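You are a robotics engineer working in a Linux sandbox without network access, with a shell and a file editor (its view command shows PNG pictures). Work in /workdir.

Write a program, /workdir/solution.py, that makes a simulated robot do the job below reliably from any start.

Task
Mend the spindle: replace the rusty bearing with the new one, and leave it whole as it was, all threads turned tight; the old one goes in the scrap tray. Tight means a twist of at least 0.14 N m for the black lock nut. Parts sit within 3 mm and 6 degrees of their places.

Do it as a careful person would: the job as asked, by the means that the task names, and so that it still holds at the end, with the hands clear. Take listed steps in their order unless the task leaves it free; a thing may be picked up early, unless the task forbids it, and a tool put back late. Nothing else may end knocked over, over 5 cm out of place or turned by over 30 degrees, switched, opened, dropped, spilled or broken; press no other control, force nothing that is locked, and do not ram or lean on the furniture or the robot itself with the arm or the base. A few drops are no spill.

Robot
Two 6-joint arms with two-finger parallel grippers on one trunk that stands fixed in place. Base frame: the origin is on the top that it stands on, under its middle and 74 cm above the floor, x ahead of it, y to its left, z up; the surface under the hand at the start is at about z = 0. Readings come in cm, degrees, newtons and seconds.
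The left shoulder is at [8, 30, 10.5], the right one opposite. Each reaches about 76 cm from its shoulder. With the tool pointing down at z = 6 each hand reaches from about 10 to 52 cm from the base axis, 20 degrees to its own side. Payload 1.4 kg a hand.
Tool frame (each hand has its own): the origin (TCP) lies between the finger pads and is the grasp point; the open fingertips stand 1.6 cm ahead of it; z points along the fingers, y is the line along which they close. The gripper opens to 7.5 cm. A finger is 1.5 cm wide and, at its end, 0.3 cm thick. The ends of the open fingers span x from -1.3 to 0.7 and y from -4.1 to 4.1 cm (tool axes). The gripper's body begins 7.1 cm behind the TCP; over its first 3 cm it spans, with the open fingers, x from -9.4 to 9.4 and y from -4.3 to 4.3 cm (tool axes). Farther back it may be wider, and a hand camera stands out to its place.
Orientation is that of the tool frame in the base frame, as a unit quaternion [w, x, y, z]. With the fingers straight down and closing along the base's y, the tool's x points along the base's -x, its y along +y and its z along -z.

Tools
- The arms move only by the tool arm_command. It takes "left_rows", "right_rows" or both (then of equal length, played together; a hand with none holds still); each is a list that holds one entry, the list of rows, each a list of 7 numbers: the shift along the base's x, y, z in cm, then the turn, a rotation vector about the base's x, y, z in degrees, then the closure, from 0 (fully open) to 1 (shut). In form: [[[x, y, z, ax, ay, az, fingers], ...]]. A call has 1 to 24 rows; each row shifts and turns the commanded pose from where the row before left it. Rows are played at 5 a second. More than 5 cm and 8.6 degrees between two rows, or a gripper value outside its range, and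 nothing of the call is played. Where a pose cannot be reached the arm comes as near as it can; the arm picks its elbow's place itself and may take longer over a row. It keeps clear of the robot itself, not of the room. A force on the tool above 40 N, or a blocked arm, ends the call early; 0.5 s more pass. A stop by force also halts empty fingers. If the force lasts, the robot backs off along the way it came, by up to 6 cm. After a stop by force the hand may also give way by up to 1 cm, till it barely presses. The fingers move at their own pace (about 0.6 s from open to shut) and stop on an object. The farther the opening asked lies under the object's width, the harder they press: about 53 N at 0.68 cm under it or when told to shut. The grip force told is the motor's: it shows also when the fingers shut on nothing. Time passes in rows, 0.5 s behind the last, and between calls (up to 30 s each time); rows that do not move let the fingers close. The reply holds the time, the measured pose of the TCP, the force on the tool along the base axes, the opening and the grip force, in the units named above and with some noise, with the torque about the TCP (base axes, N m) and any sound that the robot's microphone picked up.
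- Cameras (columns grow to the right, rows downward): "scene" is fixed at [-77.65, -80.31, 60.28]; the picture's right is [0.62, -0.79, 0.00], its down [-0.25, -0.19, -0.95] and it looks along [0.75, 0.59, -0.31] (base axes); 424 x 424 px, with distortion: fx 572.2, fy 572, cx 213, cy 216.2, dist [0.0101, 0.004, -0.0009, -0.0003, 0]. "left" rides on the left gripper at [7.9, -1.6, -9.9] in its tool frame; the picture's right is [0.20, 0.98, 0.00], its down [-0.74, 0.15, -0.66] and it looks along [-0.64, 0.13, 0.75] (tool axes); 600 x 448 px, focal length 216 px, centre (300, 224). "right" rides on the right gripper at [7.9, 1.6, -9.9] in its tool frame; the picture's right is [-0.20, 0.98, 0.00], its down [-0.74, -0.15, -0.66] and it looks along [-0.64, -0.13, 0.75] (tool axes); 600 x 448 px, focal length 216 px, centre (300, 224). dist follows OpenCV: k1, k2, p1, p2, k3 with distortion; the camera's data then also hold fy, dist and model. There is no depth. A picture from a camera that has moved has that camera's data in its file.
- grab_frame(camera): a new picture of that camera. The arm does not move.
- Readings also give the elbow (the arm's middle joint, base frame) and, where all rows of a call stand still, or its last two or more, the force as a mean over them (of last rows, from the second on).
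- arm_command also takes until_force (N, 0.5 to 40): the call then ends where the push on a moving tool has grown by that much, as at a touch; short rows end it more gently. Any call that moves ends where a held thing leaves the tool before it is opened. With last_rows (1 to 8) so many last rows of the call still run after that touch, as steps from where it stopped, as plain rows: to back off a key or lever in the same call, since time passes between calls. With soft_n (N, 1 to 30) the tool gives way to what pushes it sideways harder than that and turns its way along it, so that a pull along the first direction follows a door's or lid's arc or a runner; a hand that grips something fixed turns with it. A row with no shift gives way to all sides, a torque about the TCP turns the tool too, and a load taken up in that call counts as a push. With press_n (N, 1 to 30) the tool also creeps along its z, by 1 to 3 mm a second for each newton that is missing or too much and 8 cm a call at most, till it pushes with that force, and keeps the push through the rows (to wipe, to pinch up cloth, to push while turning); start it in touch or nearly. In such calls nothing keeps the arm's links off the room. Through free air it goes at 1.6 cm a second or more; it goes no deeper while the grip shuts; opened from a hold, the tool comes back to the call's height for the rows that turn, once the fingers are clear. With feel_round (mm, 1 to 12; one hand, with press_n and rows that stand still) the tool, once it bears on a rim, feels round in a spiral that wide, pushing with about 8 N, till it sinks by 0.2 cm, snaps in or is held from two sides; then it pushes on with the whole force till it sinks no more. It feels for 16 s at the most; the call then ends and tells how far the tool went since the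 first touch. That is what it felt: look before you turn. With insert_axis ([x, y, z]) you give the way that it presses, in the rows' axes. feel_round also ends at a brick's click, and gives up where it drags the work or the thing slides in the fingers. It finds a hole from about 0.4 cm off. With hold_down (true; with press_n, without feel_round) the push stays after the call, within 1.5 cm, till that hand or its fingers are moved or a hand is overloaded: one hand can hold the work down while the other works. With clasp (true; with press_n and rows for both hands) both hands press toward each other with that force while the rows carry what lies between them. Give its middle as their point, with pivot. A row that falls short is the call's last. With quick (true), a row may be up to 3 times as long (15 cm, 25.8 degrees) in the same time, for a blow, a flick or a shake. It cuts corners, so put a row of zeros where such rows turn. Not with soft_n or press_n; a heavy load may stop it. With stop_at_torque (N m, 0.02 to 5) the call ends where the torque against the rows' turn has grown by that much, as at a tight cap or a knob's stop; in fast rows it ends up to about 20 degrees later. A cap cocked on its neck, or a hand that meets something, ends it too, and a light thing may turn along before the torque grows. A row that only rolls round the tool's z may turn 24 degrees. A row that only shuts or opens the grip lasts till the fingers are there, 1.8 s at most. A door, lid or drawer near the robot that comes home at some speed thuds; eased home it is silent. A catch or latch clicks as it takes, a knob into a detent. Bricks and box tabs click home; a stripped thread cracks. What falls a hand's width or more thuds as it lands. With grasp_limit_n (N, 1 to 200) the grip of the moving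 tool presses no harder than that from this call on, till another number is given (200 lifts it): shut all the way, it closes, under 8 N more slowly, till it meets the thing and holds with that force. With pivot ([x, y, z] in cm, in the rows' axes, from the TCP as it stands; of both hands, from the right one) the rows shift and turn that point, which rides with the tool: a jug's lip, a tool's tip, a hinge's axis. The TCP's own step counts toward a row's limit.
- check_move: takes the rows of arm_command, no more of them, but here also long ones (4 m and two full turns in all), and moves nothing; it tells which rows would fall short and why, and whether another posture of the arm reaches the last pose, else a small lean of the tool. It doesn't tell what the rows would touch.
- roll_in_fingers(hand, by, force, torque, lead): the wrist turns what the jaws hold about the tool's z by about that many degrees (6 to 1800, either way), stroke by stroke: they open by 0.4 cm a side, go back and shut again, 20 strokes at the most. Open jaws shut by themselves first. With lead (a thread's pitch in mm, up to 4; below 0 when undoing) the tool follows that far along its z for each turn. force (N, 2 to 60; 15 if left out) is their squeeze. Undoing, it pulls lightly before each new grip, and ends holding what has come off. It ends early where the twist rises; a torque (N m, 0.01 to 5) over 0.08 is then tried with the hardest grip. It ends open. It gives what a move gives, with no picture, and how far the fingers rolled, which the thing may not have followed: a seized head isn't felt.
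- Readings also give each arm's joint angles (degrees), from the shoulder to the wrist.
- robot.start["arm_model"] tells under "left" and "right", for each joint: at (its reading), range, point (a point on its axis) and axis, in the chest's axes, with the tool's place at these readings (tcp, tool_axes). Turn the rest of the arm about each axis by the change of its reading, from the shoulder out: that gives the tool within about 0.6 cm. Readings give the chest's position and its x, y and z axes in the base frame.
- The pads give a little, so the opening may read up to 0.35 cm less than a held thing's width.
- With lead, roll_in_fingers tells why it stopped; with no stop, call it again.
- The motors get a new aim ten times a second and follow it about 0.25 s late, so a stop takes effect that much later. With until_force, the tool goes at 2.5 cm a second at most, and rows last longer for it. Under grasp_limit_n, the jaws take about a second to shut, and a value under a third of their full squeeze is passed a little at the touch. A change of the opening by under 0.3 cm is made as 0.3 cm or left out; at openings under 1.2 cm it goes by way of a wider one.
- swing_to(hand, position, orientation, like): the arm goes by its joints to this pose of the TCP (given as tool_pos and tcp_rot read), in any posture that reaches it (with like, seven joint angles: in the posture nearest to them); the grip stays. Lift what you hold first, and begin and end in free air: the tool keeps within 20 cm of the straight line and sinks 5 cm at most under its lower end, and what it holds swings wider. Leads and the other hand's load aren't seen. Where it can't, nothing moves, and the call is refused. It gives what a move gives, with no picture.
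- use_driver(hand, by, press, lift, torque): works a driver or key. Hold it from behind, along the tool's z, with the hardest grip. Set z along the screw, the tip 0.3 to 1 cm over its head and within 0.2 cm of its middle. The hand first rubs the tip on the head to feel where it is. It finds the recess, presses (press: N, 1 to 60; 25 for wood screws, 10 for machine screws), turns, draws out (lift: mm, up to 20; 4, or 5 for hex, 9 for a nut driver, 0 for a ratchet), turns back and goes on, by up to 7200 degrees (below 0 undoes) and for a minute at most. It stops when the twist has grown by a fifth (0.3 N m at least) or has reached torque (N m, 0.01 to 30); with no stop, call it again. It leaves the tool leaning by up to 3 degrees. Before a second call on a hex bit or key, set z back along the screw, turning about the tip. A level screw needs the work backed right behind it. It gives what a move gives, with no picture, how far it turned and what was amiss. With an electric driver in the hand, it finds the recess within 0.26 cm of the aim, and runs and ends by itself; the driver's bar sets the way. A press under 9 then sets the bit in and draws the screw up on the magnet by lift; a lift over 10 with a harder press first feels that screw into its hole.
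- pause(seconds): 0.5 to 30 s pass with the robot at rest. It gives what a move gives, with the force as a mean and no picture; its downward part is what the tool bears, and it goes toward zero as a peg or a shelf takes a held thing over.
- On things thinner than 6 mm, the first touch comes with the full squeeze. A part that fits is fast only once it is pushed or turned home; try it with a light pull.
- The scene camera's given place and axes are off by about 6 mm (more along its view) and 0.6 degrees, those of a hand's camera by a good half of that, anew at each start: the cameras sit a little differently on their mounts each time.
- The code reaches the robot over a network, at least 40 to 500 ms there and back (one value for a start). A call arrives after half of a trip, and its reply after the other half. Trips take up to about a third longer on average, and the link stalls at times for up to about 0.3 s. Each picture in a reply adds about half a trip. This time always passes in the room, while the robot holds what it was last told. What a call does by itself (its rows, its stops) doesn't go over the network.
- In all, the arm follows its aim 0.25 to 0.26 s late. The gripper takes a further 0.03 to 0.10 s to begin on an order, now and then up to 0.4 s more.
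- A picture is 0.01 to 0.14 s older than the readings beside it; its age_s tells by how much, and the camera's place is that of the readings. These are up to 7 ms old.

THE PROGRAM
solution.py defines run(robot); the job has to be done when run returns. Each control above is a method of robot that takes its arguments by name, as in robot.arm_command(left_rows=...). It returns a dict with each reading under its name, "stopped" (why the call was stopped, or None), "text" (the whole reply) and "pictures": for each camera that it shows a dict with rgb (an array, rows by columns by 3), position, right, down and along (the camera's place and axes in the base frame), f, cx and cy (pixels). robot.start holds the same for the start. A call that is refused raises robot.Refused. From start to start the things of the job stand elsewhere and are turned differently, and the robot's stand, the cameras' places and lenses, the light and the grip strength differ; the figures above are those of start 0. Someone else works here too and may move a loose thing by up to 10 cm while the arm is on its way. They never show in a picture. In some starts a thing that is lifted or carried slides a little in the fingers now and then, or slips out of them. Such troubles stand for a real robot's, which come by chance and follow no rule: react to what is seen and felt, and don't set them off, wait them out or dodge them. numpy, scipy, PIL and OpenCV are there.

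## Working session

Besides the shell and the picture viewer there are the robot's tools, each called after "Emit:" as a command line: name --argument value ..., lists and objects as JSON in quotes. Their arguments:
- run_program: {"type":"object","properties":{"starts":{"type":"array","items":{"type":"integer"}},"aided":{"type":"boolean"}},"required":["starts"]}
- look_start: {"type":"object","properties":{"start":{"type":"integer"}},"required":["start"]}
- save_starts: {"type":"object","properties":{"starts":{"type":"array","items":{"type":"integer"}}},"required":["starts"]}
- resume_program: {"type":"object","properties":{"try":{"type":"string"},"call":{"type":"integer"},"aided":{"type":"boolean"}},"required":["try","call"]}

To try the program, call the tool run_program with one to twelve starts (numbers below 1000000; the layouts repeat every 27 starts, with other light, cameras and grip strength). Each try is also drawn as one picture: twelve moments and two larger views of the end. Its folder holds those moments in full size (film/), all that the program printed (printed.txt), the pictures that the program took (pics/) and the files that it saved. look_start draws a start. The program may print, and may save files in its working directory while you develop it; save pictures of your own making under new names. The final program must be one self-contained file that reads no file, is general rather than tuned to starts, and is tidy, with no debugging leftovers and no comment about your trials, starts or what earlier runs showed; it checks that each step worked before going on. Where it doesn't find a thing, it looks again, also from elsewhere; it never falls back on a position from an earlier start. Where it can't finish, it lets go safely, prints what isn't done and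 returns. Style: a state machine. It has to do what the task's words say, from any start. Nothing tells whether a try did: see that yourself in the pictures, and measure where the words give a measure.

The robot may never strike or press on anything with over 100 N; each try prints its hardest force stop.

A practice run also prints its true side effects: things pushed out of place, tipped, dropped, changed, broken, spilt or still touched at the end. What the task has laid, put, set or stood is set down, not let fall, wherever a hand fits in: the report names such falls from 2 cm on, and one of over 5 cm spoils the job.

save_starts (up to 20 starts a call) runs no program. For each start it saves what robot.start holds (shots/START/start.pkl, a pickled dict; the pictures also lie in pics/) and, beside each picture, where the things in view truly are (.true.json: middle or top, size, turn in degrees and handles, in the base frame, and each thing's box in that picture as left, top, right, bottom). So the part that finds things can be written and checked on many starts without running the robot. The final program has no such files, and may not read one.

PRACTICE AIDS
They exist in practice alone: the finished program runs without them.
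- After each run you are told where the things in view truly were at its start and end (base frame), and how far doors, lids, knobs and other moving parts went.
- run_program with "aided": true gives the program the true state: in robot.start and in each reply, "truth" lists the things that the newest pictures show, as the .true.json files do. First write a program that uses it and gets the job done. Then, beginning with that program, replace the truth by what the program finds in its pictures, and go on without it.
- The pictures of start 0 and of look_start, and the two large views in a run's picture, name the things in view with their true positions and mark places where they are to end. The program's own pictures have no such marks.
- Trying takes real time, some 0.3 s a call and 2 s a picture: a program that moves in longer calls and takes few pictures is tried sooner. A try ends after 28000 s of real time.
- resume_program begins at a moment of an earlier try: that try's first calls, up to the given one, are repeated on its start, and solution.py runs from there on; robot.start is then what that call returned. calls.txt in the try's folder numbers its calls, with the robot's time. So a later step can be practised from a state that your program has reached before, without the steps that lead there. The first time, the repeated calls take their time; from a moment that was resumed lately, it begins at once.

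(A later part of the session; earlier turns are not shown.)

```bash
cd /workdir && ls && wc -l src/*.py dev/h.py && cat mk.sh && cat src/a_geometry.py src/b_shapes.py
```

```text
__pycache__
dev
log.pkl
mk.sh
pics
runs
shots
solution.py
src
src_old
start0
tab.py
  132 src/a_geometry.py
  150 src/b_shapes.py
  253 src/c_vision.py
  350 src/d_arm.py
   57 src/e_bench.py
  573 src/f_job.py
  101 dev/h.py
 1616 total
#!/bin/bash
cat src/*.py "$@" > solution.py; python3 -m py_compile solution.py
"""Mend the spindle: strip it, scrap the rusty bearing, fit the new one and build it up again.

Lengths are in cm and angles in degrees. The arms' readings are not exact, so each hand camera is
located against the spindle, which calibrates that arm; parts are found by fitting their edges.
"""
from collections import Counter, namedtuple
from functools import cached_property
from itertools import product

import cv2
import numpy as np
from scipy.spatial import ConvexHull
from scipy.spatial.transform import Rotation

UP = np.array([0., 0., 1.])


# ---------------------------------------------------------------------------------- geometry

def turn(vector):
    """Rotation matrix of a rotation vector in degrees."""
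    return cv2.Rodrigues(np.radians(np.asarray(vector, float)))[0]


def turn_vector(matrix):
    return np.degrees(Rotation.from_matrix(matrix).as_rotvec())


def unit(v):
    return v / (np.linalg.norm(v, axis=-1, keepdims=True) + 1e-12)


def bearing_of(v):
    return np.degrees(np.arctan2(v[1], v[0]))


def span(a, b):
    """The distance between two points, seen from above."""
    return np.hypot(a[..., 0] - b[..., 0], a[..., 1] - b[..., 1])


def at_height(point, z):
    return np.array([point[0], point[1], z], float)


def lattice(*axes):
    return np.stack(np.meshgrid(*axes, indexing="ij"), -1).reshape(-1, len(axes)).astype(float)


def within(reach, step):
    return step * np.arange(-int(reach / step), int(reach / step) + 1)


def pointing_down(yaw, pitch):
    """Tool axes with the fingers down, leaning by pitch toward the direction yaw."""
    return turn([0, 0, yaw]) @ turn([0, -pitch, 0]) @ np.diag([-1., 1., -1.])


class Pose:
    """A frame: its origin p and its axes, the columns of R."""

    def __init__(self, p=(0, 0, 0), R=None):
        self.p = np.array(p, float)
        self.R = np.eye(3) if R is None else R

    def __matmul__(self, other):
        return Pose(self.apply(other.p), self.R @ other.R)

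    def apply(self, points):
        return np.asarray(points, float) @ self.R.T + self.p

    def inverse(self):
        return Pose(-self.R.T @ self.p, self.R.T)

    def shifted(self, shift):
        return Pose(self.p + shift, self.R)

    def plus(self, step):
        """Shifted by step[:3] and turned about its own origin by step[3:], in the outer axes."""
        return Pose(self.p + step[:3], turn(step[3:]) @ self.R)

    def minus(self, other):
        return np.r_[self.p - other.p, turn_vector(self.R @ other.R.T)]


def jacobian(function, x, step=1e-3):
    base = function(x)
    return np.array([(function(x + step * e) - base) / step for e in np.eye(len(x))]).T


class Chain:
    """Forward and inverse kinematics of one arm."""

    def __init__(self, start, hand):
        model = start["arm_model"][hand]
        chest = Pose(start["chest position"], np.array(start["chest axes"], float).T)
        used = np.linalg.norm(model["axis"], axis=1) > 0.5
        self.home = np.array(model["at"], float)[used]
        self.limits = np.array(model["range"], float)[used]
        self.points = chest.apply(np.array(model["point"])[used])
        self.axes = unit(np.array(model["axis"])[used]) @ chest.R.T
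        axes = Rotation.from_matrix(np.array(model["tool_axes"]).T).as_matrix()
        self.tool = chest @ Pose(model["tcp"], axes)
        self.base = self.points[0] * [1, 1, 0]

    def links(self, q):
        """The tool's pose, and a point on and the axis of each joint."""
        R, t, points, axes = np.eye(3), np.zeros(3), [], []
        for axis, point, angle in zip(self.axes, self.points, q - self.home):
            points.append(R @ point + t)
            axes.append(R @ axis)
            step = turn(axis * angle)
            t, R = t + R @ (point - step @ point), R @ step
        return Pose(t, R) @ self.tool, np.array(points), np.array(axes)

    def forward(self, q):
        return self.links(q)[0]

    def inverse(self, goal, q):
        """Joint angles for a pose, searched from q, or None."""
        for _ in range(50):
            pose, points, axes = self.links(q)
            error = goal.minus(pose) * [1, 1, 1, .3, .3, .3]
            if np.linalg.norm(error) < 1e-3:
                return q
            J = np.vstack([np.radians(np.cross(axes, pose.p - points).T), .3 * axes.T])
            step = J.T @ np.linalg.solve(J @ J.T + 1e-4 * np.eye(6), error)
            q = q + step * min(1, 20 / np.abs(step).max())
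        return None

    def margin(self, q):
        return np.minimum(q - self.limits[:, 0], self.limits[:, 1] - q).min()


# ------------------------------------------------------------------------------------ shapes

# seat: the height of its underside on the spindle. band: the radii between which its top face has its colour.
# gap: how far above its underside the fingertips hold it.
Part = namedtuple("Part", "name radius height seat bore colour band gap")
RUSTY = Part("rusty bearing", 2.35, 1.4, 7.2, 1.02, "black", (1.42, 1.98), .5)
NEW = Part("new bearing", 2.35, 1.4, 7.2, 1.02, "blue", (1.42, 1.98), .45)
SLEEVE = Part("spacer sleeve", 1.5, 1.4, 8.6, 1.04, "grey", (1.1, 1.45), .25)
RED = Part("red bearing", 2.1, 1.2, 10.0, 1.02, "red", (1.42, 1.73), .1)
FLINGER = Part("flinger ring", 2.5, 0.9, 11.2, 1.04, "black", (1.1, 2.45), .05)
PULLEY = Part("toothed pulley", 2.3, 1.6, 12.1, 1.04, "grey", (1.1, 2.25), .35)
COLLAR = Part("thrust collar", 1.6, 0.8, 13.7, 1.04, "brass", (1.1, 1.55), .05)
NUT = Part("lock nut", 1.88, 1.2, 14.6, 0.84, "black", (0.9, 1.8), .1)
MENDED = [NEW, SLEEVE, RED, FLINGER, PULLEY, COLLAR, NUT]
COLOURS = dict(bench=(78, 110, 100), blue=(29, 70, 140), red=(115, 32, 28), brass=(130, 115, 68),
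               black=(32, 34, 37), grey=(98, 110, 118))
SHAFT_STEP, SHAFT_TOP = 14.4, 16.0
THREAD_PITCH, THREAD_LENGTH = .15, .9
PLATE = np.array([5.2, 6.24, 1.07])              # half length, half width and height
TRAY, TRAY_FLOOR = np.array([5.5, 7., 3.]), .4

# Corners of one finger in the tool frame, y counted outward from its pad.
FINGER = dict(far_tip=(-.64, -.04, 1.41), tip=(.52, 0, 1.56), outer_tip=(.54, .26, 1.61), knee=(.54, .74, -1.13),
              shoulder=(.54, 2.32, -4.91), far_root=(-4.95, .2, -3.23))


def slab(p, d, low, high):
    """Where the lines p + t d lie between low and high."""
    d = np.where(np.abs(d) < 1e-9, 1e-9, d)
    a, b = (low - p) / d, (high - p) / d
    return np.minimum(a, b), np.maximum(a, b)


def circle_edge(x, y, z, radius, count):
    a = np.linspace(0, 2 * np.pi, count, endpoint=False)
    return (np.c_[x + radius * np.cos(a), y + radius * np.sin(a), 0 * a + z],
            np.c_[-np.sin(a), np.cos(a), 0 * a])


def line_edge(a, b, count, inset=0.1):
    a, b = np.array(a, float), np.array(b, float)
    return a + np.linspace(inset, 1 - inset, count)[:, None] * (b - a), np.tile(unit(b - a), (count, 1))


def joined(edges):
    return np.vstack([e[0] for e in edges]), np.vstack([e[1] for e in edges])


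class Solid:
    """Upright cylinders (x, y, radius, foot, top), perhaps on a plate, with circles on top faces."""

    def __init__(self, cylinders, plate=None, circles=()):
        self.cylinders, self.plate, self.circles = cylinders, plate, circles

    def edges(self, eye):
        """Points on the edges that can be seen from eye, and the edges' directions."""
        edges = [circle_edge(0, 0, z, radius, int(12 + 16 * radius)) for radius, z in self.circles]
        for x, y, radius, foot, top in self.cylinders:
            edges += [circle_edge(x, y, z, radius, int(6 + 20 * radius)) for z in (foot, top)]
            toward = np.arctan2(eye[1] - y, eye[0] - x)
            aside = np.arccos(min(1, radius / np.hypot(eye[0] - x, eye[1] - y)))
            for a in (toward - aside, toward + aside):
                u, v = x + radius * np.cos(a), y + radius * np.sin(a)
                edges.append(line_edge([u, v, foot], [u, v, top], int(1 + 2.5 * (top - foot)), 0.2))
        if self.plate is not None:
            corners = self.plate * np.array([[1, 1, 1], [-1, 1, 1], [-1, -1, 1], [1, -1, 1]])
            for a, b in zip(corners, np.roll(corners, 1, 0)):
                edges += [line_edge(a, b, 30, .04), line_edge(a * [1, 1, 0], b * [1, 1, 0], 30, .04),
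                          line_edge(a, a * [1, 1, 0], 3, .25)]
        points, directions = joined(edges)
        seen = ~self.blocks(points, eye)
        return points[seen], directions[seen]

    def blocks(self, points, eye, skin=0.03):
        """Which of the sight lines from eye to the points pass through the solid."""
        d, blocked = eye - points, np.zeros(len(points), bool)
        for x, y, radius, foot, top in self.cylinders:
            low, high = slab(points[:, 2], d[:, 2], foot + skin, top - skin)
            q = points[:, :2] - [x, y]
            a, b = (d[:, :2] ** 2).sum(1) + 1e-9, (q * d[:, :2]).sum(1)
            square = b * b - a * ((q ** 2).sum(1) - (radius - skin) ** 2)
            root = np.sqrt(np.maximum(square, 0))
            blocked |= (square > 0) & (np.maximum(low, (-b - root) / a).clip(0)
                                       < np.minimum(high, (root - b) / a).clip(None, 1))
        if self.plate is not None:
            low, high = slab(points, d, self.plate * [-1, -1, 0] + skin, self.plate - skin)
            blocked |= low.max(1).clip(0) < high.min(1).clip(None, 1)
        return blocked


def spindle_solid(stack, rise=0):
    """The spindle with some parts on it, the last of them by rise above its seat."""
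    cylinders = [(0, 0, 3.4, PLATE[2], 4.23), (0, 0, 2.5, 4.87, 5.76), (0, 0, 1.3, 5.76, 7.2)]
    cylinders += [(x, y, .45, PLATE[2], 1.47) for x in (-4.26, 4.26) for y in (-5.26, 5.26)]
    level = cylinders[2][4]
    for part in stack:
        foot = part.seat + (rise if part is stack[-1] else 0)
        level = foot + part.height
        cylinders.append((0, 0, part.radius, foot, level))
    if level < SHAFT_STEP:
        cylinders.append((0, 0, 1.0, level, SHAFT_STEP))
    if level > 15:
        return Solid(cylinders, PLATE, [(stack[-1].bore, level + .01)])
    return Solid(cylinders + [(0, 0, 0.8, max(level, SHAFT_STEP), SHAFT_TOP)], PLATE)


def part_solid(part):
    """A part about its own middle."""
    half = part.height / 2
    seal = [(radius, half) for radius in part.band] if part.band[0] > part.bore + .2 else []
    return Solid([(0, 0, part.radius - .02, .03 - half, half - .03)], circles=[(part.bore, half - .02)] + seal)


class Fingers:
    """The two fingers at some opening, and the gripper's body, in the tool frame."""

    OUTLINE = [("far_tip", "far_root", 14), ("far_tip", "tip", 3), ("tip", "outer_tip", 2),
               ("outer_tip", "knee", 7), ("knee", "shoulder", 14)]
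    HULLS = [ConvexHull([(x, y, z) for x, y, z in points] + [(x, 0, z) for x, y, z in points]).equations
             for points in ([(-.6, .3, 1.55), (.8, .4, 1.65), (.8, .85, -1.2), (-3.1, .85, -1.2)],
                            [(.8, .85, -1.2), (-3.1, .85, -1.2), (.9, 2.6, -5.), (2.6, 4., -7.), (-8., 4., -7.)])]
    BODY_Z = -6.3

    def __init__(self, width):
        self.half = width / 2

    def skin(self):
        """Points all over the fingers, the body and the wrist."""
        body = lattice(np.linspace(-9.4, 9.4, 13), np.linspace(-4.3, 4.3, 7), [-7.1])
        wrist = [circle_edge(0, 0, z, 5, 16)[0] for z in (-11, -14, -17, -20)]
        return np.vstack([self.edges()[0], body] + wrist)

    def edges(self, eye=None):
        place = lambda name, side: np.add(FINGER[name], [0, self.half, 0]) * [1, side, 1]
        return joined([line_edge(place(a, side), place(b, side), count, max(.12, .8 / count))
                       for side in (1, -1) for a, b, count in self.OUTLINE])

    def blocks(self, points, eye):
        at_body = eye + (points - eye) * ((self.BODY_Z - eye[2]) / np.maximum(points[:, 2:] - eye[2], 1e-3))
        blocked = at_body[:, 0] < 3.2
        for side in (1, -1):
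            p, e = (v * [1, side, 1] - [0, self.half, 0] for v in (points, eye))
            for planes in self.HULLS:
                start, slope = p @ planes[:, :3].T + planes[:, 3], (e - p) @ planes[:, :3].T
                t = -start / np.where(np.abs(slope) < 1e-9, 1e-9, slope)
                enter = np.where(slope < 0, t, 0).max(1).clip(0)
                blocked |= enter < np.where(slope >= 0, t, 1).min(1).clip(None, 1)
        return blocked
```

```bash
cd /workdir && cat src/c_vision.py
```

```text
# ------------------------------------------------------------------------------------ vision

class Picture:
    """A camera's picture with what the fits need of it. Points are given in the camera's frame."""

    def __init__(self, data):
        self.f, self.centre = data["f"], np.array([data["cx"], data["cy"]], float)
        rgb = np.ascontiguousarray(data["rgb"])
        if data.get("dist") is not None:
            lens = np.array([[self.f, 0, data["cx"]], [0, data.get("fy", self.f), data["cy"]], [0, 0, 1.]])
            ideal = np.array([[self.f, 0, data["cx"]], [0, self.f, data["cy"]], [0, 0, 1.]])
            rgb = cv2.undistort(rgb, lens, np.array(data["dist"], float), None, ideal)
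        self.rgb = rgb.astype(np.float32)
        self.size = np.array(rgb.shape[1::-1])
        axes = np.array([data["right"], data["down"], data["along"]], float).T
        self.told_pose = Pose(data["position"], Rotation.from_matrix(axes).as_matrix())
        smooth = cv2.GaussianBlur(self.rgb, (0, 0), 0.6)
        green = smooth[..., 1] - (smooth[..., 0] + smooth[..., 2]) / 2
        self.channels = np.dstack([0.58 * smooth, 1.5 * green]).astype(np.float32)
        self.bench = self.bench_likeness()

    def bench_likeness(self):
        """From 1 where the bench's green shows, lit or shaded, to 0 elsewhere."""
        smooth = cv2.GaussianBlur(self.rgb, (0, 0), 1.0) + 8
        chroma = np.log(smooth[..., 1:2] / smooth[..., [0, 2]])
        sample = chroma[::4, ::4].reshape(-1, 2)
        sample = sample[(sample[:, 0] > .18) & (sample[:, 1] > 0) & (sample[:, 1] < sample[:, 0] + .05)]
        if len(sample) < 100:
            return np.zeros(chroma.shape[:2], np.float32)
        green = np.median(sample, 0)
        distance = np.linalg.norm(chroma - green, axis=2) / np.linalg.norm(green)
        return np.clip((.75 - distance) / .5, 0, 1).astype(np.float32)

    def project(self, points):
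        return self.f * points[..., :2] / np.maximum(points[..., 2:], 1e-3) + self.centre

    def rays(self, pixels):
        flat = (np.asarray(pixels, float) - self.centre) / self.f
        return np.concatenate([flat, np.ones_like(flat[..., :1])], -1)

    def inside(self, pixels, border=3):
        return ((pixels > border) & (pixels < self.size - 1 - border)).all(-1)

    @staticmethod
    def sample(image, pixels):
        pixels = pixels.astype(np.float32)
        return cv2.remap(image, pixels[..., 0], pixels[..., 1], cv2.INTER_CUBIC, borderMode=cv2.BORDER_REPLICATE)

    def nearest_edges(self, pixels, normals, reach):
        """How far along each normal the likeliest colour edge lies, and how clear it is."""
        steps = np.arange(-max(2, 2.5 * reach) - .5, max(2, 2.5 * reach) + .51, .25)
        lines = pixels[:, None] + steps[None, :, None] * normals[:, None]
        along = (normals[:, ::-1] * [1, -1])[:, None]
        profile = sum(self.sample(self.channels, lines + k * along) for k in (-.8, 0, .8)) / 3
        slope, steps = np.linalg.norm(profile[:, 4:] - profile[:, :-4], axis=2), steps[2:-2]
        left, middle, right = slope[:, :-2], slope[:, 1:-1], slope[:, 2:]
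        peaks = np.where((middle >= left) & (middle > right), middle, 0)
        best = np.arange(len(pixels)), (np.sqrt(peaks) * np.exp(-.5 * (steps[1:-1] / reach) ** 2)).argmax(1)
        bend = np.minimum(left[best] - 2 * middle[best] + right[best], -1e-6)
        offset = steps[1:-1][best[1]] + .25 * np.clip(.5 * (left[best] - right[best]) / bend, -1, 1)
        return offset, np.where(peaks[best] > 3, np.minimum(peaks[best], 20) / 20, 0)

    def nearest_outline(self, pixels, normals, reach):
        """The same for the place where the bench begins, going outward along each normal."""
        steps = np.arange(-2 * reach - 3, 2 * reach + 3.1, .5)
        total = np.cumsum(self.sample(self.bench, pixels[:, None] + steps[None, :, None] * normals[:, None]), 1)
        rise, steps = (total[:, 12:] - 2 * total[:, 6:-6] + total[:, :-12]) / 6, steps[6:-6] + .25
        best = (rise * np.exp(-.25 * (steps / reach) ** 2)).argmax(1)
        return steps[best], np.clip(rise[np.arange(len(best)), best], 0, 1) ** 2


Fit = namedtuple("Fit", "x covariance support count")


def fit_edges(picture, solid, place, x, covariance, outline=(), edges=(), hidden=None, begin=None):
    """Adjusts x, of which the given value and covariance are the prior, till the solid matches the picture.

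    place(x) is the solid's pose in the camera's frame; hidden(points) tells which points of that frame
    are covered. The outline against the bench is matched first, then all edges, each within the
    listed reaches in pixels. The fit's support is the share of edge points that were found.
    """
    prior, firmness = np.array(x, float), np.linalg.inv(covariance)
    x = prior if begin is None else np.array(begin, float)
    support, count = 0., 0
    for is_outline, reach in [(True, r) for r in outline] + [(False, r) for r in edges]:
        pose = place(x)
        eye = pose.inverse().p
        points, directions = solid.edges(eye)
        across = unit(np.cross(directions, points - eye))
        usable = picture.inside(picture.project(pose.apply(points)))
        if hidden:
            usable &= ~hidden(pose.apply(points))
        if is_outline:
            plus, minus = (solid.blocks(eye + 4 * (points + side * across - eye), eye, 0) for side in (.15, -.15))
            across[plus] *= -1
            usable &= plus != minus
        points, directions, across = points[usable], directions[usable], across[usable]
        count = len(points)
        if count < 12:
            return Fit(prior, covariance, 0., count)
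        pixels = picture.project(pose.apply(points))
        normals = unit(picture.project(pose.apply(points + .01 * directions)) - pixels)[:, ::-1] * [-1, 1]
        outward = ((picture.project(pose.apply(points + .01 * across)) - pixels) * normals).sum(1)
        normals *= np.where(outward < 0, -1, 1)[:, None]
        offset, clarity = (picture.nearest_outline if is_outline else picture.nearest_edges)(pixels, normals, reach)
        targets = pixels + offset[:, None] * normals
        misses = lambda v: ((picture.project(place(v).apply(points)) - targets) * normals).sum(1)
        J, start, scale = jacobian(misses, x), misses(x), 0.4 * reach
        step = np.zeros(len(x))
        for _ in range(6):
            weight = clarity / (1 + ((start + J @ step) / scale) ** 2) / (2.5 * scale) ** 2
            total = J.T @ (J * weight[:, None]) + firmness
            step = -np.linalg.solve(total, J.T @ (weight * start) + firmness @ (x - prior))
        x = x + step
        support = np.mean((np.abs(start + J @ step) < (1.5 if is_outline else .6)) & (clarity > .1))
    return Fit(x, np.linalg.inv(total), support, count)


class View(Picture):
    """A hand camera's picture, with where the camera stood and what the hand hid of it."""

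    def __init__(self, data, camera, mount, width, load=None):
        super().__init__(data)
        self.camera, self.mount, self.fingers, self.load = camera, mount, Fingers(width), load

    def behind_fingers(self, points):
        return self.fingers.blocks(self.mount.apply(points), self.mount.p)

    def behind_hand(self, points):
        hidden = self.behind_fingers(points)
        if self.load:
            part, to_part = self.load.part, self.load.pose.inverse() @ self.mount
            wrapping = Solid([(0, 0, part.radius + .25, -part.height / 2 - .25, part.height / 2 + .25)])
            hidden |= wrapping.blocks(to_part.apply(points), to_part.p)
        return hidden

    @cached_property
    def uncovered(self):
        """1 at the pixels that the hand leaves free, else 0."""
        columns, rows = (np.arange(2, size, 4) for size in self.size)
        free = ~self.behind_hand(40 * self.rays(lattice(columns, rows))).reshape(len(columns), len(rows)).T
        free = cv2.erode(free.astype(np.uint8), np.ones((3, 3)))
        return cv2.resize(free, tuple(map(int, self.size)), interpolation=cv2.INTER_NEAREST)

    @cached_property
    def balanced(self):
        """The picture's colours as they would be in the usual light."""
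        bench = self.rgb[self.bench > .9]
        return self.rgb * (COLOURS["bench"] / np.median(bench, 0) if len(bench) > 500 else 1)

    @cached_property
    def grain(self):
        """The direction of the edge at each pixel, as a doubled angle's cosine and sine."""
        x, y = (cv2.Sobel(self.channels, cv2.CV_32F, *order, ksize=3) / 8 for order in ((1, 0), (0, 1)))
        xx, yy, xy = (cv2.GaussianBlur(v.sum(2), (0, 0), .7) for v in (x * x, y * y, x * y))
        return np.dstack([xx - yy, 2 * xy]) / (xx + yy + 9)[..., None]

    def evidence(self, points, likeness):
        """From 1 to -1: whether these points of the base frame look like something. 0 where they are unseen."""
        seen = np.pad((2 * likeness - 1) * self.uncovered, 1)
        pixels = np.clip(np.rint(self.project(self.camera.inverse().apply(points))) + 1, 0, self.size + 1).astype(int)
        return seen[pixels[..., 1], pixels[..., 0]]

    def likely_places(self, inside, outside, likeness, cell, yaws=(0,), count=3):
        """Places (x, y, yaw) of a thing that shows at the points inside, with bench at the points outside."""
        steps = within(1.8 * self.camera.p[2], cell)
        places = lattice(steps, steps, [0]) + at_height(self.camera.p, 0)
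        places = places[self.evidence(places + inside.mean(0), np.ones_like(likeness)) > 0]
        scores = np.array([sum(weight * self.evidence(places[:, None] + points @ turn(UP * yaw).T, image).mean(1)
                               for points, image, weight in ((inside, likeness, 1), (outside, self.bench, 1.5)))
                           for yaw in yaws])
        best_yaws, scores, found = np.array(yaws)[scores.argmax(0)], scores.max(0), []
        while len(found) < count and len(places) and scores.max() > .6:
            best = scores.argmax()
            found.append(np.r_[places[best, :2], best_yaws[best]])
            scores[span(places, places[best]) < 4 * cell] = 0
        return found

    def rate(self, solid, frame, centres, hidden):
        """How well the picture's edges run along a solid's, for each of some nearby places of it.

        frame is the pose, in the camera's frame, of the axes that the solid and its centres are given in.
        """
        centres = frame.apply(centres)
        middle = centres.mean(0)
        points, directions = (v @ frame.R.T for v in solid.edges(-frame.R.T @ middle))
        shown = ~hidden(points + middle) & self.inside(self.project(points + middle))
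        if shown.mean() < .3:
            return np.zeros(len(centres))
        points, directions = points[shown], directions[shown]
        x, y = unit(self.project(middle + points + .01 * directions) - self.project(middle + points)).T
        pixels = self.project(centres[:, None] + points).astype(np.float32)
        grain = cv2.remap(self.grain, pixels[..., 0], pixels[..., 1], cv2.INTER_LINEAR)
        return (grain * np.c_[y * y - x * x, -2 * x * y]).sum(2).mean(1)

    def has_colour(self, part, place):
        """Whether the top face of a part lying there would have the part's colour."""
        points = circle_edge(*place[:2], place[2] + part.height, np.mean(part.band), 36)[0]
        points = self.camera.inverse().apply(points)
        pixels = self.project(points[~self.behind_hand(points)])
        if self.inside(pixels).sum() < 6:
            return False
        seen = np.median(self.sample(self.balanced.astype(np.float32), pixels[self.inside(pixels)][None])[0], 0)
        ratios = {name: np.log((seen.clip(0) + 15) / np.add(colour, 15)) for name, colour in COLOURS.items()}
        misses = {name: np.hypot(np.linalg.norm(r - r.mean()), .3 * r.mean()) for name, r in ratios.items()}
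        return misses[part.colour] < min(misses.values()) + .12

    def match_part(self, part, place, reach, heights=within(.6, .3)):
        """Where a part lies flat near a place (the middle of its underside), or None."""
        solid, frame, middle = part_solid(part), self.camera.inverse(), UP * part.height / 2
        places = place + lattice(within(reach, .12), within(reach, .12), heights)
        scores = self.rate(solid, frame, places + middle, self.behind_hand)
        best = places[scores.argmax()]
        if scores.max() < .3:
            return None
        fit = fit_edges(self, solid, lambda x: frame @ Pose(x + middle), at_height(best, place[2]),
                        np.diag([1, 1, .3]) ** 2, (), (1.5, 1.2, 1, 1), self.behind_hand, best)
        return fit.x if fit.support > .45 and self.has_colour(part, fit.x) else None

    def search_part(self, part, taken):
        """Where a part lies anywhere in the picture, leaving out the places taken by others, or None."""
        face = circle_edge(0, 0, part.height, np.mean(part.band), 12)[0]
        around = circle_edge(0, 0, part.height / 2, part.radius + 1.3, 16)[0]
        for place in self.likely_places(face, around, 1 - self.bench, .5, count=16):
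            if all(span(place, other) > 2.5 for other in taken):
                found = self.match_part(part, at_height(place, 0), 1.2, np.arange(-.6, 1.3, .3))
                if found is not None:
                    return found
        return None

    def spindle_places(self):
        """Places (x, y, yaw) where the spindle may stand."""
        inside = np.vstack([lattice(*np.outer(PLATE[:2] - 1, [-1, 0, 1]), [1]), lattice([0], [0], range(3, 15))])
        rim = lattice(*np.outer(PLATE[:2] + 1.3, [-1, -.5, 0, .5, 1]), [.5])
        rim = rim[(np.abs(rim[:, :2]) > PLATE[:2]).any(1)]
        outside = np.vstack([rim] + [circle_edge(0, 0, z, 4.5, 8)[0] for z in (9, 12)])
        return self.likely_places(inside, outside, 1 - self.bench, 1., range(-90, 90, 15))

    def find_tray(self):
        """The pose of the red tray, or None."""
        red = (self.balanced[..., 0] > 1.3 * self.balanced[..., 1:].max(2) + 10).astype(np.float32)
        inside = lattice(*np.outer(TRAY[:2] - 1, np.linspace(-1, 1, 5)), [2])
        outside = lattice(*np.outer(TRAY[:2] + 2.5, np.linspace(-1, 1, 5)), [1.5])
        outside = outside[(np.abs(outside[:, :2]) > TRAY[:2]).any(1)]
        pose_of = lambda x: Pose([x[0], x[1], x[3]], turn(UP * x[2]))
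        for place in self.likely_places(inside, outside, red, 1., range(-90, 90, 15), 2):
            fit = fit_edges(self, Solid([], TRAY), lambda x: self.camera.inverse() @ pose_of(x), np.r_[place, 0],
                            np.diag([2, 2, 12, .6]) ** 2, (16, 12, 8, 6, 4, 4), (), self.behind_hand)
            if fit.support > .55 and abs(fit.x[3]) < 1.8 and self.evidence(pose_of(fit.x).apply(inside), red).mean() > .4:
                return pose_of(fit.x)
        return None
```

```bash
cd /workdir && cat src/d_arm.py
```

```text
# -------------------------------------------------------------------------------------- arms

class Trouble(Exception):
    """A step did not go as planned."""


class Calibration:
    """Kalman filter over the spindle's place (x, y, yaw) and each arm's joint errors.

    Each arm has six lasting errors and six passing ones (play and sag) that fade as the joints move.
    """

    LASTING = np.array([1.6, 1.0, 1.2, 2.2, 1.7, 2.2])
    PASSING = np.array([.2, .15, .2, .25, .25, .25])

    def __init__(self):
        self.x = np.zeros(27)
        self.P = np.diag(np.r_[3., 3., 10., np.tile(np.r_[self.LASTING, self.PASSING], 2)] ** 2)

    @staticmethod
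    def first(hand):
        return 3 if hand == "left" else 15

    def joint_errors(self, hand, x=None):
        first = self.first(hand)
        return (self.x if x is None else x)[first:first + 12].reshape(2, 6).sum(0)

    def spindle(self, x=None):
        x = self.x if x is None else x
        return Pose([x[0], x[1], 0], turn([0, 0, x[2]]))

    def joints_moved(self, hand, change):
        index = self.first(hand) + 6 + np.arange(6)
        kept = np.exp(-np.abs(change) / np.array([1., 8., 8., 8., 1., 1.]) - .02)
        self.x[index] *= kept
        self.P[index] *= kept[:, None]
        self.P[:, index] *= kept
        self.P[index, index] += (1 - kept ** 2) * self.PASSING ** 2

    def absorb(self, J, prior, fit):
        """Takes over a fit of the quantities J x that began from zero with the covariance prior."""
        gain = self.P @ J.T @ np.linalg.inv(prior)
        self.x += gain @ fit.x
        self.P -= gain @ (prior - fit.covariance) @ gain.T
        self.P = (self.P + self.P.T) / 2


class Load(namedtuple("Load", "part pose")):
    """A part in the fingers, with the pose of its middle in the tool frame."""

    @property
    def pitch(self):
        """The tool's lean at which the part is level."""
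        return np.degrees(np.arctan2(-self.pose.R[0, 2], -self.pose.R[2, 2]))


class Arm:
    """One arm with its gripper and camera. Poses are true ones, as far as the calibration knows."""

    OPEN = 7.5
    TRAIL = np.array([.25, .52, .55, .63, .48, .43])     # how far the joints trail their commands
    HIGH = 19.3                                          # the height at which a held part clears the shaft
    NEAR = (17., 21.)                                    # the reaches between which the arm swings round

    def __init__(self, robot, hand, calibration):
        self.robot, self.hand, self.calibration = robot, hand, calibration
        self.chain = Chain(robot.start, hand)
        self.side = np.sign(self.chain.base[1])
        self.q = self.chain.home.copy()
        self.take_readings(robot.start)
        self.command, self.opening, self.load = self.q.copy(), self.width, None
        self.mount = self.chain.tool.inverse() @ Picture(robot.start["pictures"][hand]).told_pose
        self.mount_known = False
        self.calibrate_mount(Picture(robot.start["pictures"][hand]))

    # where it is

    def take_readings(self, reply):
        w, x, y, z = reply[self.hand + "_tcp_rot"]
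        read = Pose(reply[self.hand + "_tool_pos"], Rotation.from_quat([x, y, z, w]).as_matrix())
        joints = np.delete(np.array(reply[self.hand + "_joint angles"], float), 2)
        q = self.chain.inverse(read, joints)
        q = joints if q is None else q
        self.calibration.joints_moved(self.hand, q - self.q)
        self.q, self.width = q, reply[self.hand + "_gripper_width"]

    def pose_at(self, q, x=None):
        return self.chain.forward(q + self.calibration.joint_errors(self.hand, x))

    @property
    def pose(self):
        return self.pose_at(self.q)

    @property
    def load_place(self):
        """Where the middle of the held part's underside is."""
        return (self.pose @ self.load.pose).apply(-UP * self.load.part.height / 2)

    def bearing(self, point):
        return bearing_of(point - self.chain.base)

    def reach(self, point):
        return span(point, self.chain.base)

    def swivel(self):
        """How far the tool is turned about the vertical from facing away from the arm's base."""
        pose = self.pose
        return (bearing_of(pose.R[:, 1]) - 90 - self.bearing(pose.p) + 180) % 360 - 180

    # poses

    def point(self, reach, bearing, z):
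        return self.chain.base + turn(UP * bearing) @ [reach, 0, z]

    def facing(self, point, pitch, swivel=0):
        """The tool at a point, leaning away from the arm's base, or swivelled from there."""
        return Pose(point, pointing_down(self.bearing(point) + swivel, pitch))

    def gripping(self, place, gap, pitch, swivel=0):
        """The tool round a ring that lies at a place, with the fingertips by gap above it."""
        R = self.facing(place, pitch, swivel).R
        lowest = min((R @ FINGER[corner])[2] for corner in ("outer_tip", "far_tip"))
        return Pose(place - at_height(R @ [.01 * pitch - .15, 0, 1.45], lowest - gap), R)

    def placing(self, place, swivel=0):
        """The tool such that the held part lies level at a place."""
        R = self.facing(place, self.load.pitch, swivel).R
        return Pose(place + UP * self.load.part.height / 2 - R @ self.load.pose.p, R)

    def joints_for(self, pose, near=None):
        """The joint readings at which the tool truly has this pose, or None."""
        errors = self.calibration.joint_errors(self.hand)
        if near is None:
            near = self.chain.home * [1, 0, 0, 0, 0, 0] + [0, 0, 100, 60, 90, 0]
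            near[0] += (self.bearing(pose.p) - self.bearing(self.chain.tool.p)) * self.chain.axes[0][2]
        q = self.chain.inverse(pose, near + errors)
        return None if q is None else q - errors

    def route(self, stops):
        """Joint waypoints through some poses: straight in height and reach, round about the arm's base.

        Where the wrist cannot bend far enough, the tool leans outward instead.
        """
        sector = lambda bearing: Pose(self.chain.base, turn(UP * bearing))
        waypoints, q, last = [], self.q, self.pose
        for goal in stops:
            a, b = self.bearing(last.p), self.bearing(goal.p)
            start = sector(a).inverse() @ last
            step = (sector(b).inverse() @ goal).minus(start)
            count = max(np.linalg.norm(step[:3]) / 1.5, np.linalg.norm(step[3:]) / 10, abs(b - a) / 6)
            for share in np.linspace(0, 1, int(count) + 2)[1:]:
                frame = sector(a + share * (b - a))
                pose = frame @ start.plus(share * step)
                for _ in range(8):
                    q = self.joints_for(pose, q)
                    if q is None or q[3] < self.chain.limits[3, 1]:
                        break
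                    pose = pose.plus(np.r_[0, 0, 0, (self.chain.limits[3, 1] - .5 - q[3]) * frame.R[:, 1]])
                if q is None or self.chain.margin(q) < -4:
                    raise Trouble("a pose is out of the %s arm's reach" % self.hand)
                waypoints.append(q)
            last = goal
        return waypoints

    def stops_to(self, goal):
        """The way to a pose above everything on the bench: up, in, round, out and down."""
        def raised(pose, farthest=np.inf):
            reach = np.clip(self.reach(pose.p), self.NEAR[0], farthest)
            return Pose(self.point(reach, self.bearing(pose.p), max(pose.p[2], self.HIGH)), pose.R)

        start = self.pose
        if span(start.p, goal.p) < 3 and min(start.p[2], goal.p[2]) > 3.5:
            return [goal]
        ends = [[pose.shifted(UP * np.clip(self.HIGH - pose.p[2], 0, 3)), raised(pose)] for pose in (start, goal)]
        swings = abs(self.bearing(start.p) - self.bearing(goal.p)) > 15
        middle = [raised(pose, self.NEAR[1]) for pose in (start, goal) if swings]
        return ends[0] + middle + ends[1][::-1] + [goal]

    def can_reach(self, goal):
        """Whether the tool can come down to a pose, with a little to spare, and not meet the robot itself."""
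        q = self.joints_for(goal)
        if q is None or self.chain.margin(q) < 2 or q[2] < 25:
            return False
        spare = goal.shifted(-.5 * UP - .5 * unit(at_height(goal.p - self.chain.base, 0)))
        try:
            path = self.route(self.stops_to(goal.shifted(3 * UP)) + [spare])
        except Trouble:
            return False
        rows = self.rows([path[int(i)] for i in np.linspace(0, len(path) - 1, 20)], split=False)
        return "fall short" not in self.robot.check_move(**{self.hand + "_rows": [rows]})["text"]

    # moves

    def rows(self, path, split=True, longest=1):
        """The rows that take the commanded pose through the joint commands of a path."""
        poses, rows = [self.chain.forward(q) for q in [self.command] + list(path)], []
        for a, b in zip(poses, poses[1:]):
            step = b.minus(a)
            count = 1 + split * int(max(np.linalg.norm(step[:3]) / 4.9, np.linalg.norm(step[3:]) / 8.5) / longest)
            rows += [[*map(float, step / count), float(np.clip(1 - self.opening / self.OPEN, 0, 1))]] * count
        return rows

    def play(self, path, rest=1, **options):
        """Sends the joint commands of a path. Tells whether all of it was played."""
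        path = list(path) or [self.command]
        rows = self.rows(path + path[-1:] * rest, longest=3 if options.get("quick") else 1)
        for first in range(0, len(rows), 24):
            reply = self.robot.arm_command(**{self.hand + "_rows": [rows[first:first + 24]]}, **options)
            self.take_readings(reply)
            if reply["stopped"] or "out of reach" in reply["text"]:
                self.command = self.q.copy()
                return False
        self.command = path[-1]
        return True

    def leading(self, waypoints):
        """The commands under which the joints, with their friction, pass through the waypoints."""
        commands, last, lead = [], self.q, np.clip(self.command - self.q, -2 * self.TRAIL, 2 * self.TRAIL)
        for q in waypoints:
            way = np.where(np.abs(q - last) > .07, np.sign(q - last), 0)
            usual = (way * lead < .6 * self.TRAIL) | (np.abs(q - self.q) > 6)
            lead = np.where((way != 0) & usual, way * self.TRAIL * .9, lead)
            commands.append(np.clip(q + lead, self.chain.limits[:, 0] + .1, self.chain.limits[:, 1] - .1))
            last = np.where(way != 0, q, last)
        return commands

    def paced(self, commands, pace):
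        """The same way in rows of about pace cm, shorter at both ends."""
        commands = np.array([self.command] + commands)
        poses = [self.chain.forward(q) for q in commands]
        steps = np.array([b.minus(a) for a, b in zip(poses, poses[1:])])
        lengths = np.maximum(np.linalg.norm(steps[:, :3], axis=1) / pace, np.linalg.norm(steps[:, 3:], axis=1) / 7.5)
        marks = np.r_[0, np.cumsum(lengths + 1e-6)]
        ramp = np.minimum(*(np.arange(1, int(marks[-1]) + 4)[::way] / 3 for way in (1, -1))).clip(None, 1)
        times = np.cumsum(ramp) * marks[-1] / ramp.sum()
        return list(np.array([np.interp(times, marks, joint) for joint in commands.T]).T)

    def slide(self, *stops, pace=2., **options):
        """Moves through some poses. Tells whether it got to the last one."""
        return self.play(self.paced(self.leading(self.route(stops)), pace), **options)

    def travel(self, goal):
        if not self.slide(*self.stops_to(goal), pace=3.2):
            raise Trouble("the %s arm was stopped on its way" % self.hand)
        self.command = self.q + np.clip(self.command - self.q, -1.7 * self.TRAIL, 1.7 * self.TRAIL)

    def settle(self, goal, aside=.1, upward=.15, tries=4):
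        """Nudges the joints till the tool stands at a pose, within so much aside and upward."""
        for _ in range(tries):
            if span(goal.p, self.pose.p) < aside and abs(goal.p[2] - self.pose.p[2]) < upward:
                break
            self.play(self.leading(self.route([goal])))

    def twist(self, point, swivel, climb=0., step=22., **options):
        """Turns the upright tool about a point to a swivel. The fingers first take their new opening."""
        start = self.swivel()
        shares = np.linspace(0, 1, int(abs(swivel - start) / step) + 2)[1:]
        waypoints, q = [], self.q
        for share in shares:
            q = self.joints_for(self.facing(point + UP * share * climb, 0, start + share * (swivel - start)), q)
            waypoints.append(q)
        return self.play([self.command] + self.leading(waypoints), quick=True, **options)

    # fingers

    def set_opening(self, width):
        self.opening = min(width, self.OPEN)
        self.play([], rest=2)

    def spans(self, part):
        """Whether the fingers rest on something as wide as this part."""
        return -.62 < self.width - 2 * part.radius < .05

    def grip(self, part, place):
        """Shuts the fingers firmly on a part that lies at a place."""
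        self.set_opening(2 * part.radius - 1.1)
        if not self.spans(part):
            self.set_opening(2 * part.radius + 1.4)
            raise Trouble("the fingers missed the " + part.name)
        pose = self.pose
        level = Pose(place + UP * part.height / 2, turn(UP * (bearing_of(pose.R[:, 1]) - 90)))
        held = pose.inverse() @ level
        self.load = Load(part, Pose(held.p * [1, 0, 1], held.R))

    def release(self, width):
        """Takes the push off and opens the fingers."""
        self.command = self.q + np.clip(self.command - self.q, -.7 * self.TRAIL, .7 * self.TRAIL)
        self.play([], rest=0)
        self.load = None
        self.set_opening(width)

    # camera

    def look(self):
        reply = self.robot.grab_frame(camera=self.hand)
        data = reply["pictures"][self.hand]
        if self.hand + "_tool_pos" in reply:
            self.take_readings(reply)
        if not self.mount_known and not self.load:
            self.calibrate_mount(Picture(data))
        return View(data, self.pose @ self.mount, self.mount, self.width, self.load)

    def calibrate_mount(self, picture):
        """Finds how the camera truly sits on the gripper from the fingers' outline."""
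        fits = [fit_edges(picture, Fingers(self.width), lambda x: self.mount.plus(x).inverse(), np.zeros(6),
                          np.eye(6) * .35 ** 2, edges=(6, 4, 3, 2, 1.5, 1, 1), begin=[x, y, z, 0, 0, 0])
                for x, z in ((0, 0), (.5, -.5), (-.5, .5)) for y in (0, -.5, .5)]
        fit = max(fits, key=lambda f: f.support)
        if fit.support > 0.7:
            self.mount, self.mount_known = self.mount.plus(fit.x), True

    def locate_spindle(self, view, solid):
        """Fits the spindle in the newest view and, if it matches, updates the calibration."""
        calibration = self.calibration
        seen_from = lambda x: calibration.spindle(x).inverse() @ self.pose_at(self.q, x) @ self.mount
        expected = seen_from(calibration.x)
        J = jacobian(lambda x: seen_from(x).minus(expected), calibration.x)
        prior = J @ calibration.P @ J.T + np.diag([.02] * 3 + [.05] * 3) ** 2
        blur = np.sqrt(np.linalg.eigvalsh(prior[3:, 3:]).max())
        outline = (16, 12, 12, 8, 6, 4, 3, 2) if blur > 1 else (5, 3, 2)
        fit = fit_edges(view, solid, lambda x: expected.plus(x).inverse(), np.zeros(6), prior,
                        outline, (1.5, 1.2, 1, 1), view.behind_hand)
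        if fit.support < .5:
            return False
        calibration.absorb(J, prior, fit)
        view.camera = self.pose @ self.mount
        return True

    def locate_load(self, view):
        """Finds how the held part now sits in the fingers. Tells whether it was seen."""
        part, solid = self.load.part, part_solid(self.load.part)
        frame = self.mount.inverse() @ self.load.pose
        shifts, best, begin = lattice(within(1.2, .08), [-.08, 0, .08], within(.9, .08)), 0, None
        for tilt in within(36, 4):
            R = turn([0, tilt, 0])
            scores = view.rate(solid, frame @ Pose(R=R), shifts @ R, view.behind_fingers)
            scores -= .04 * np.linalg.norm(shifts, axis=1) + .002 * abs(tilt)
            if scores.max() > best:
                best, begin = scores.max(), np.r_[shifts[scores.argmax()], tilt]
        if best < .3:
            return False
        moved = lambda x: Pose(x[:3], turn([0, x[3], 0]))
        fit = fit_edges(view, solid, lambda x: frame @ moved(x), np.zeros(4), np.diag([.3, .08, .2, 4]) ** 2,
                        (), (2, 1.5, 1.2, 1, 1), view.behind_fingers, begin)
        if fit.support < .45:
            return False
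        self.load = view.load = Load(part, self.load.pose @ moved(fit.x))
        return True
```

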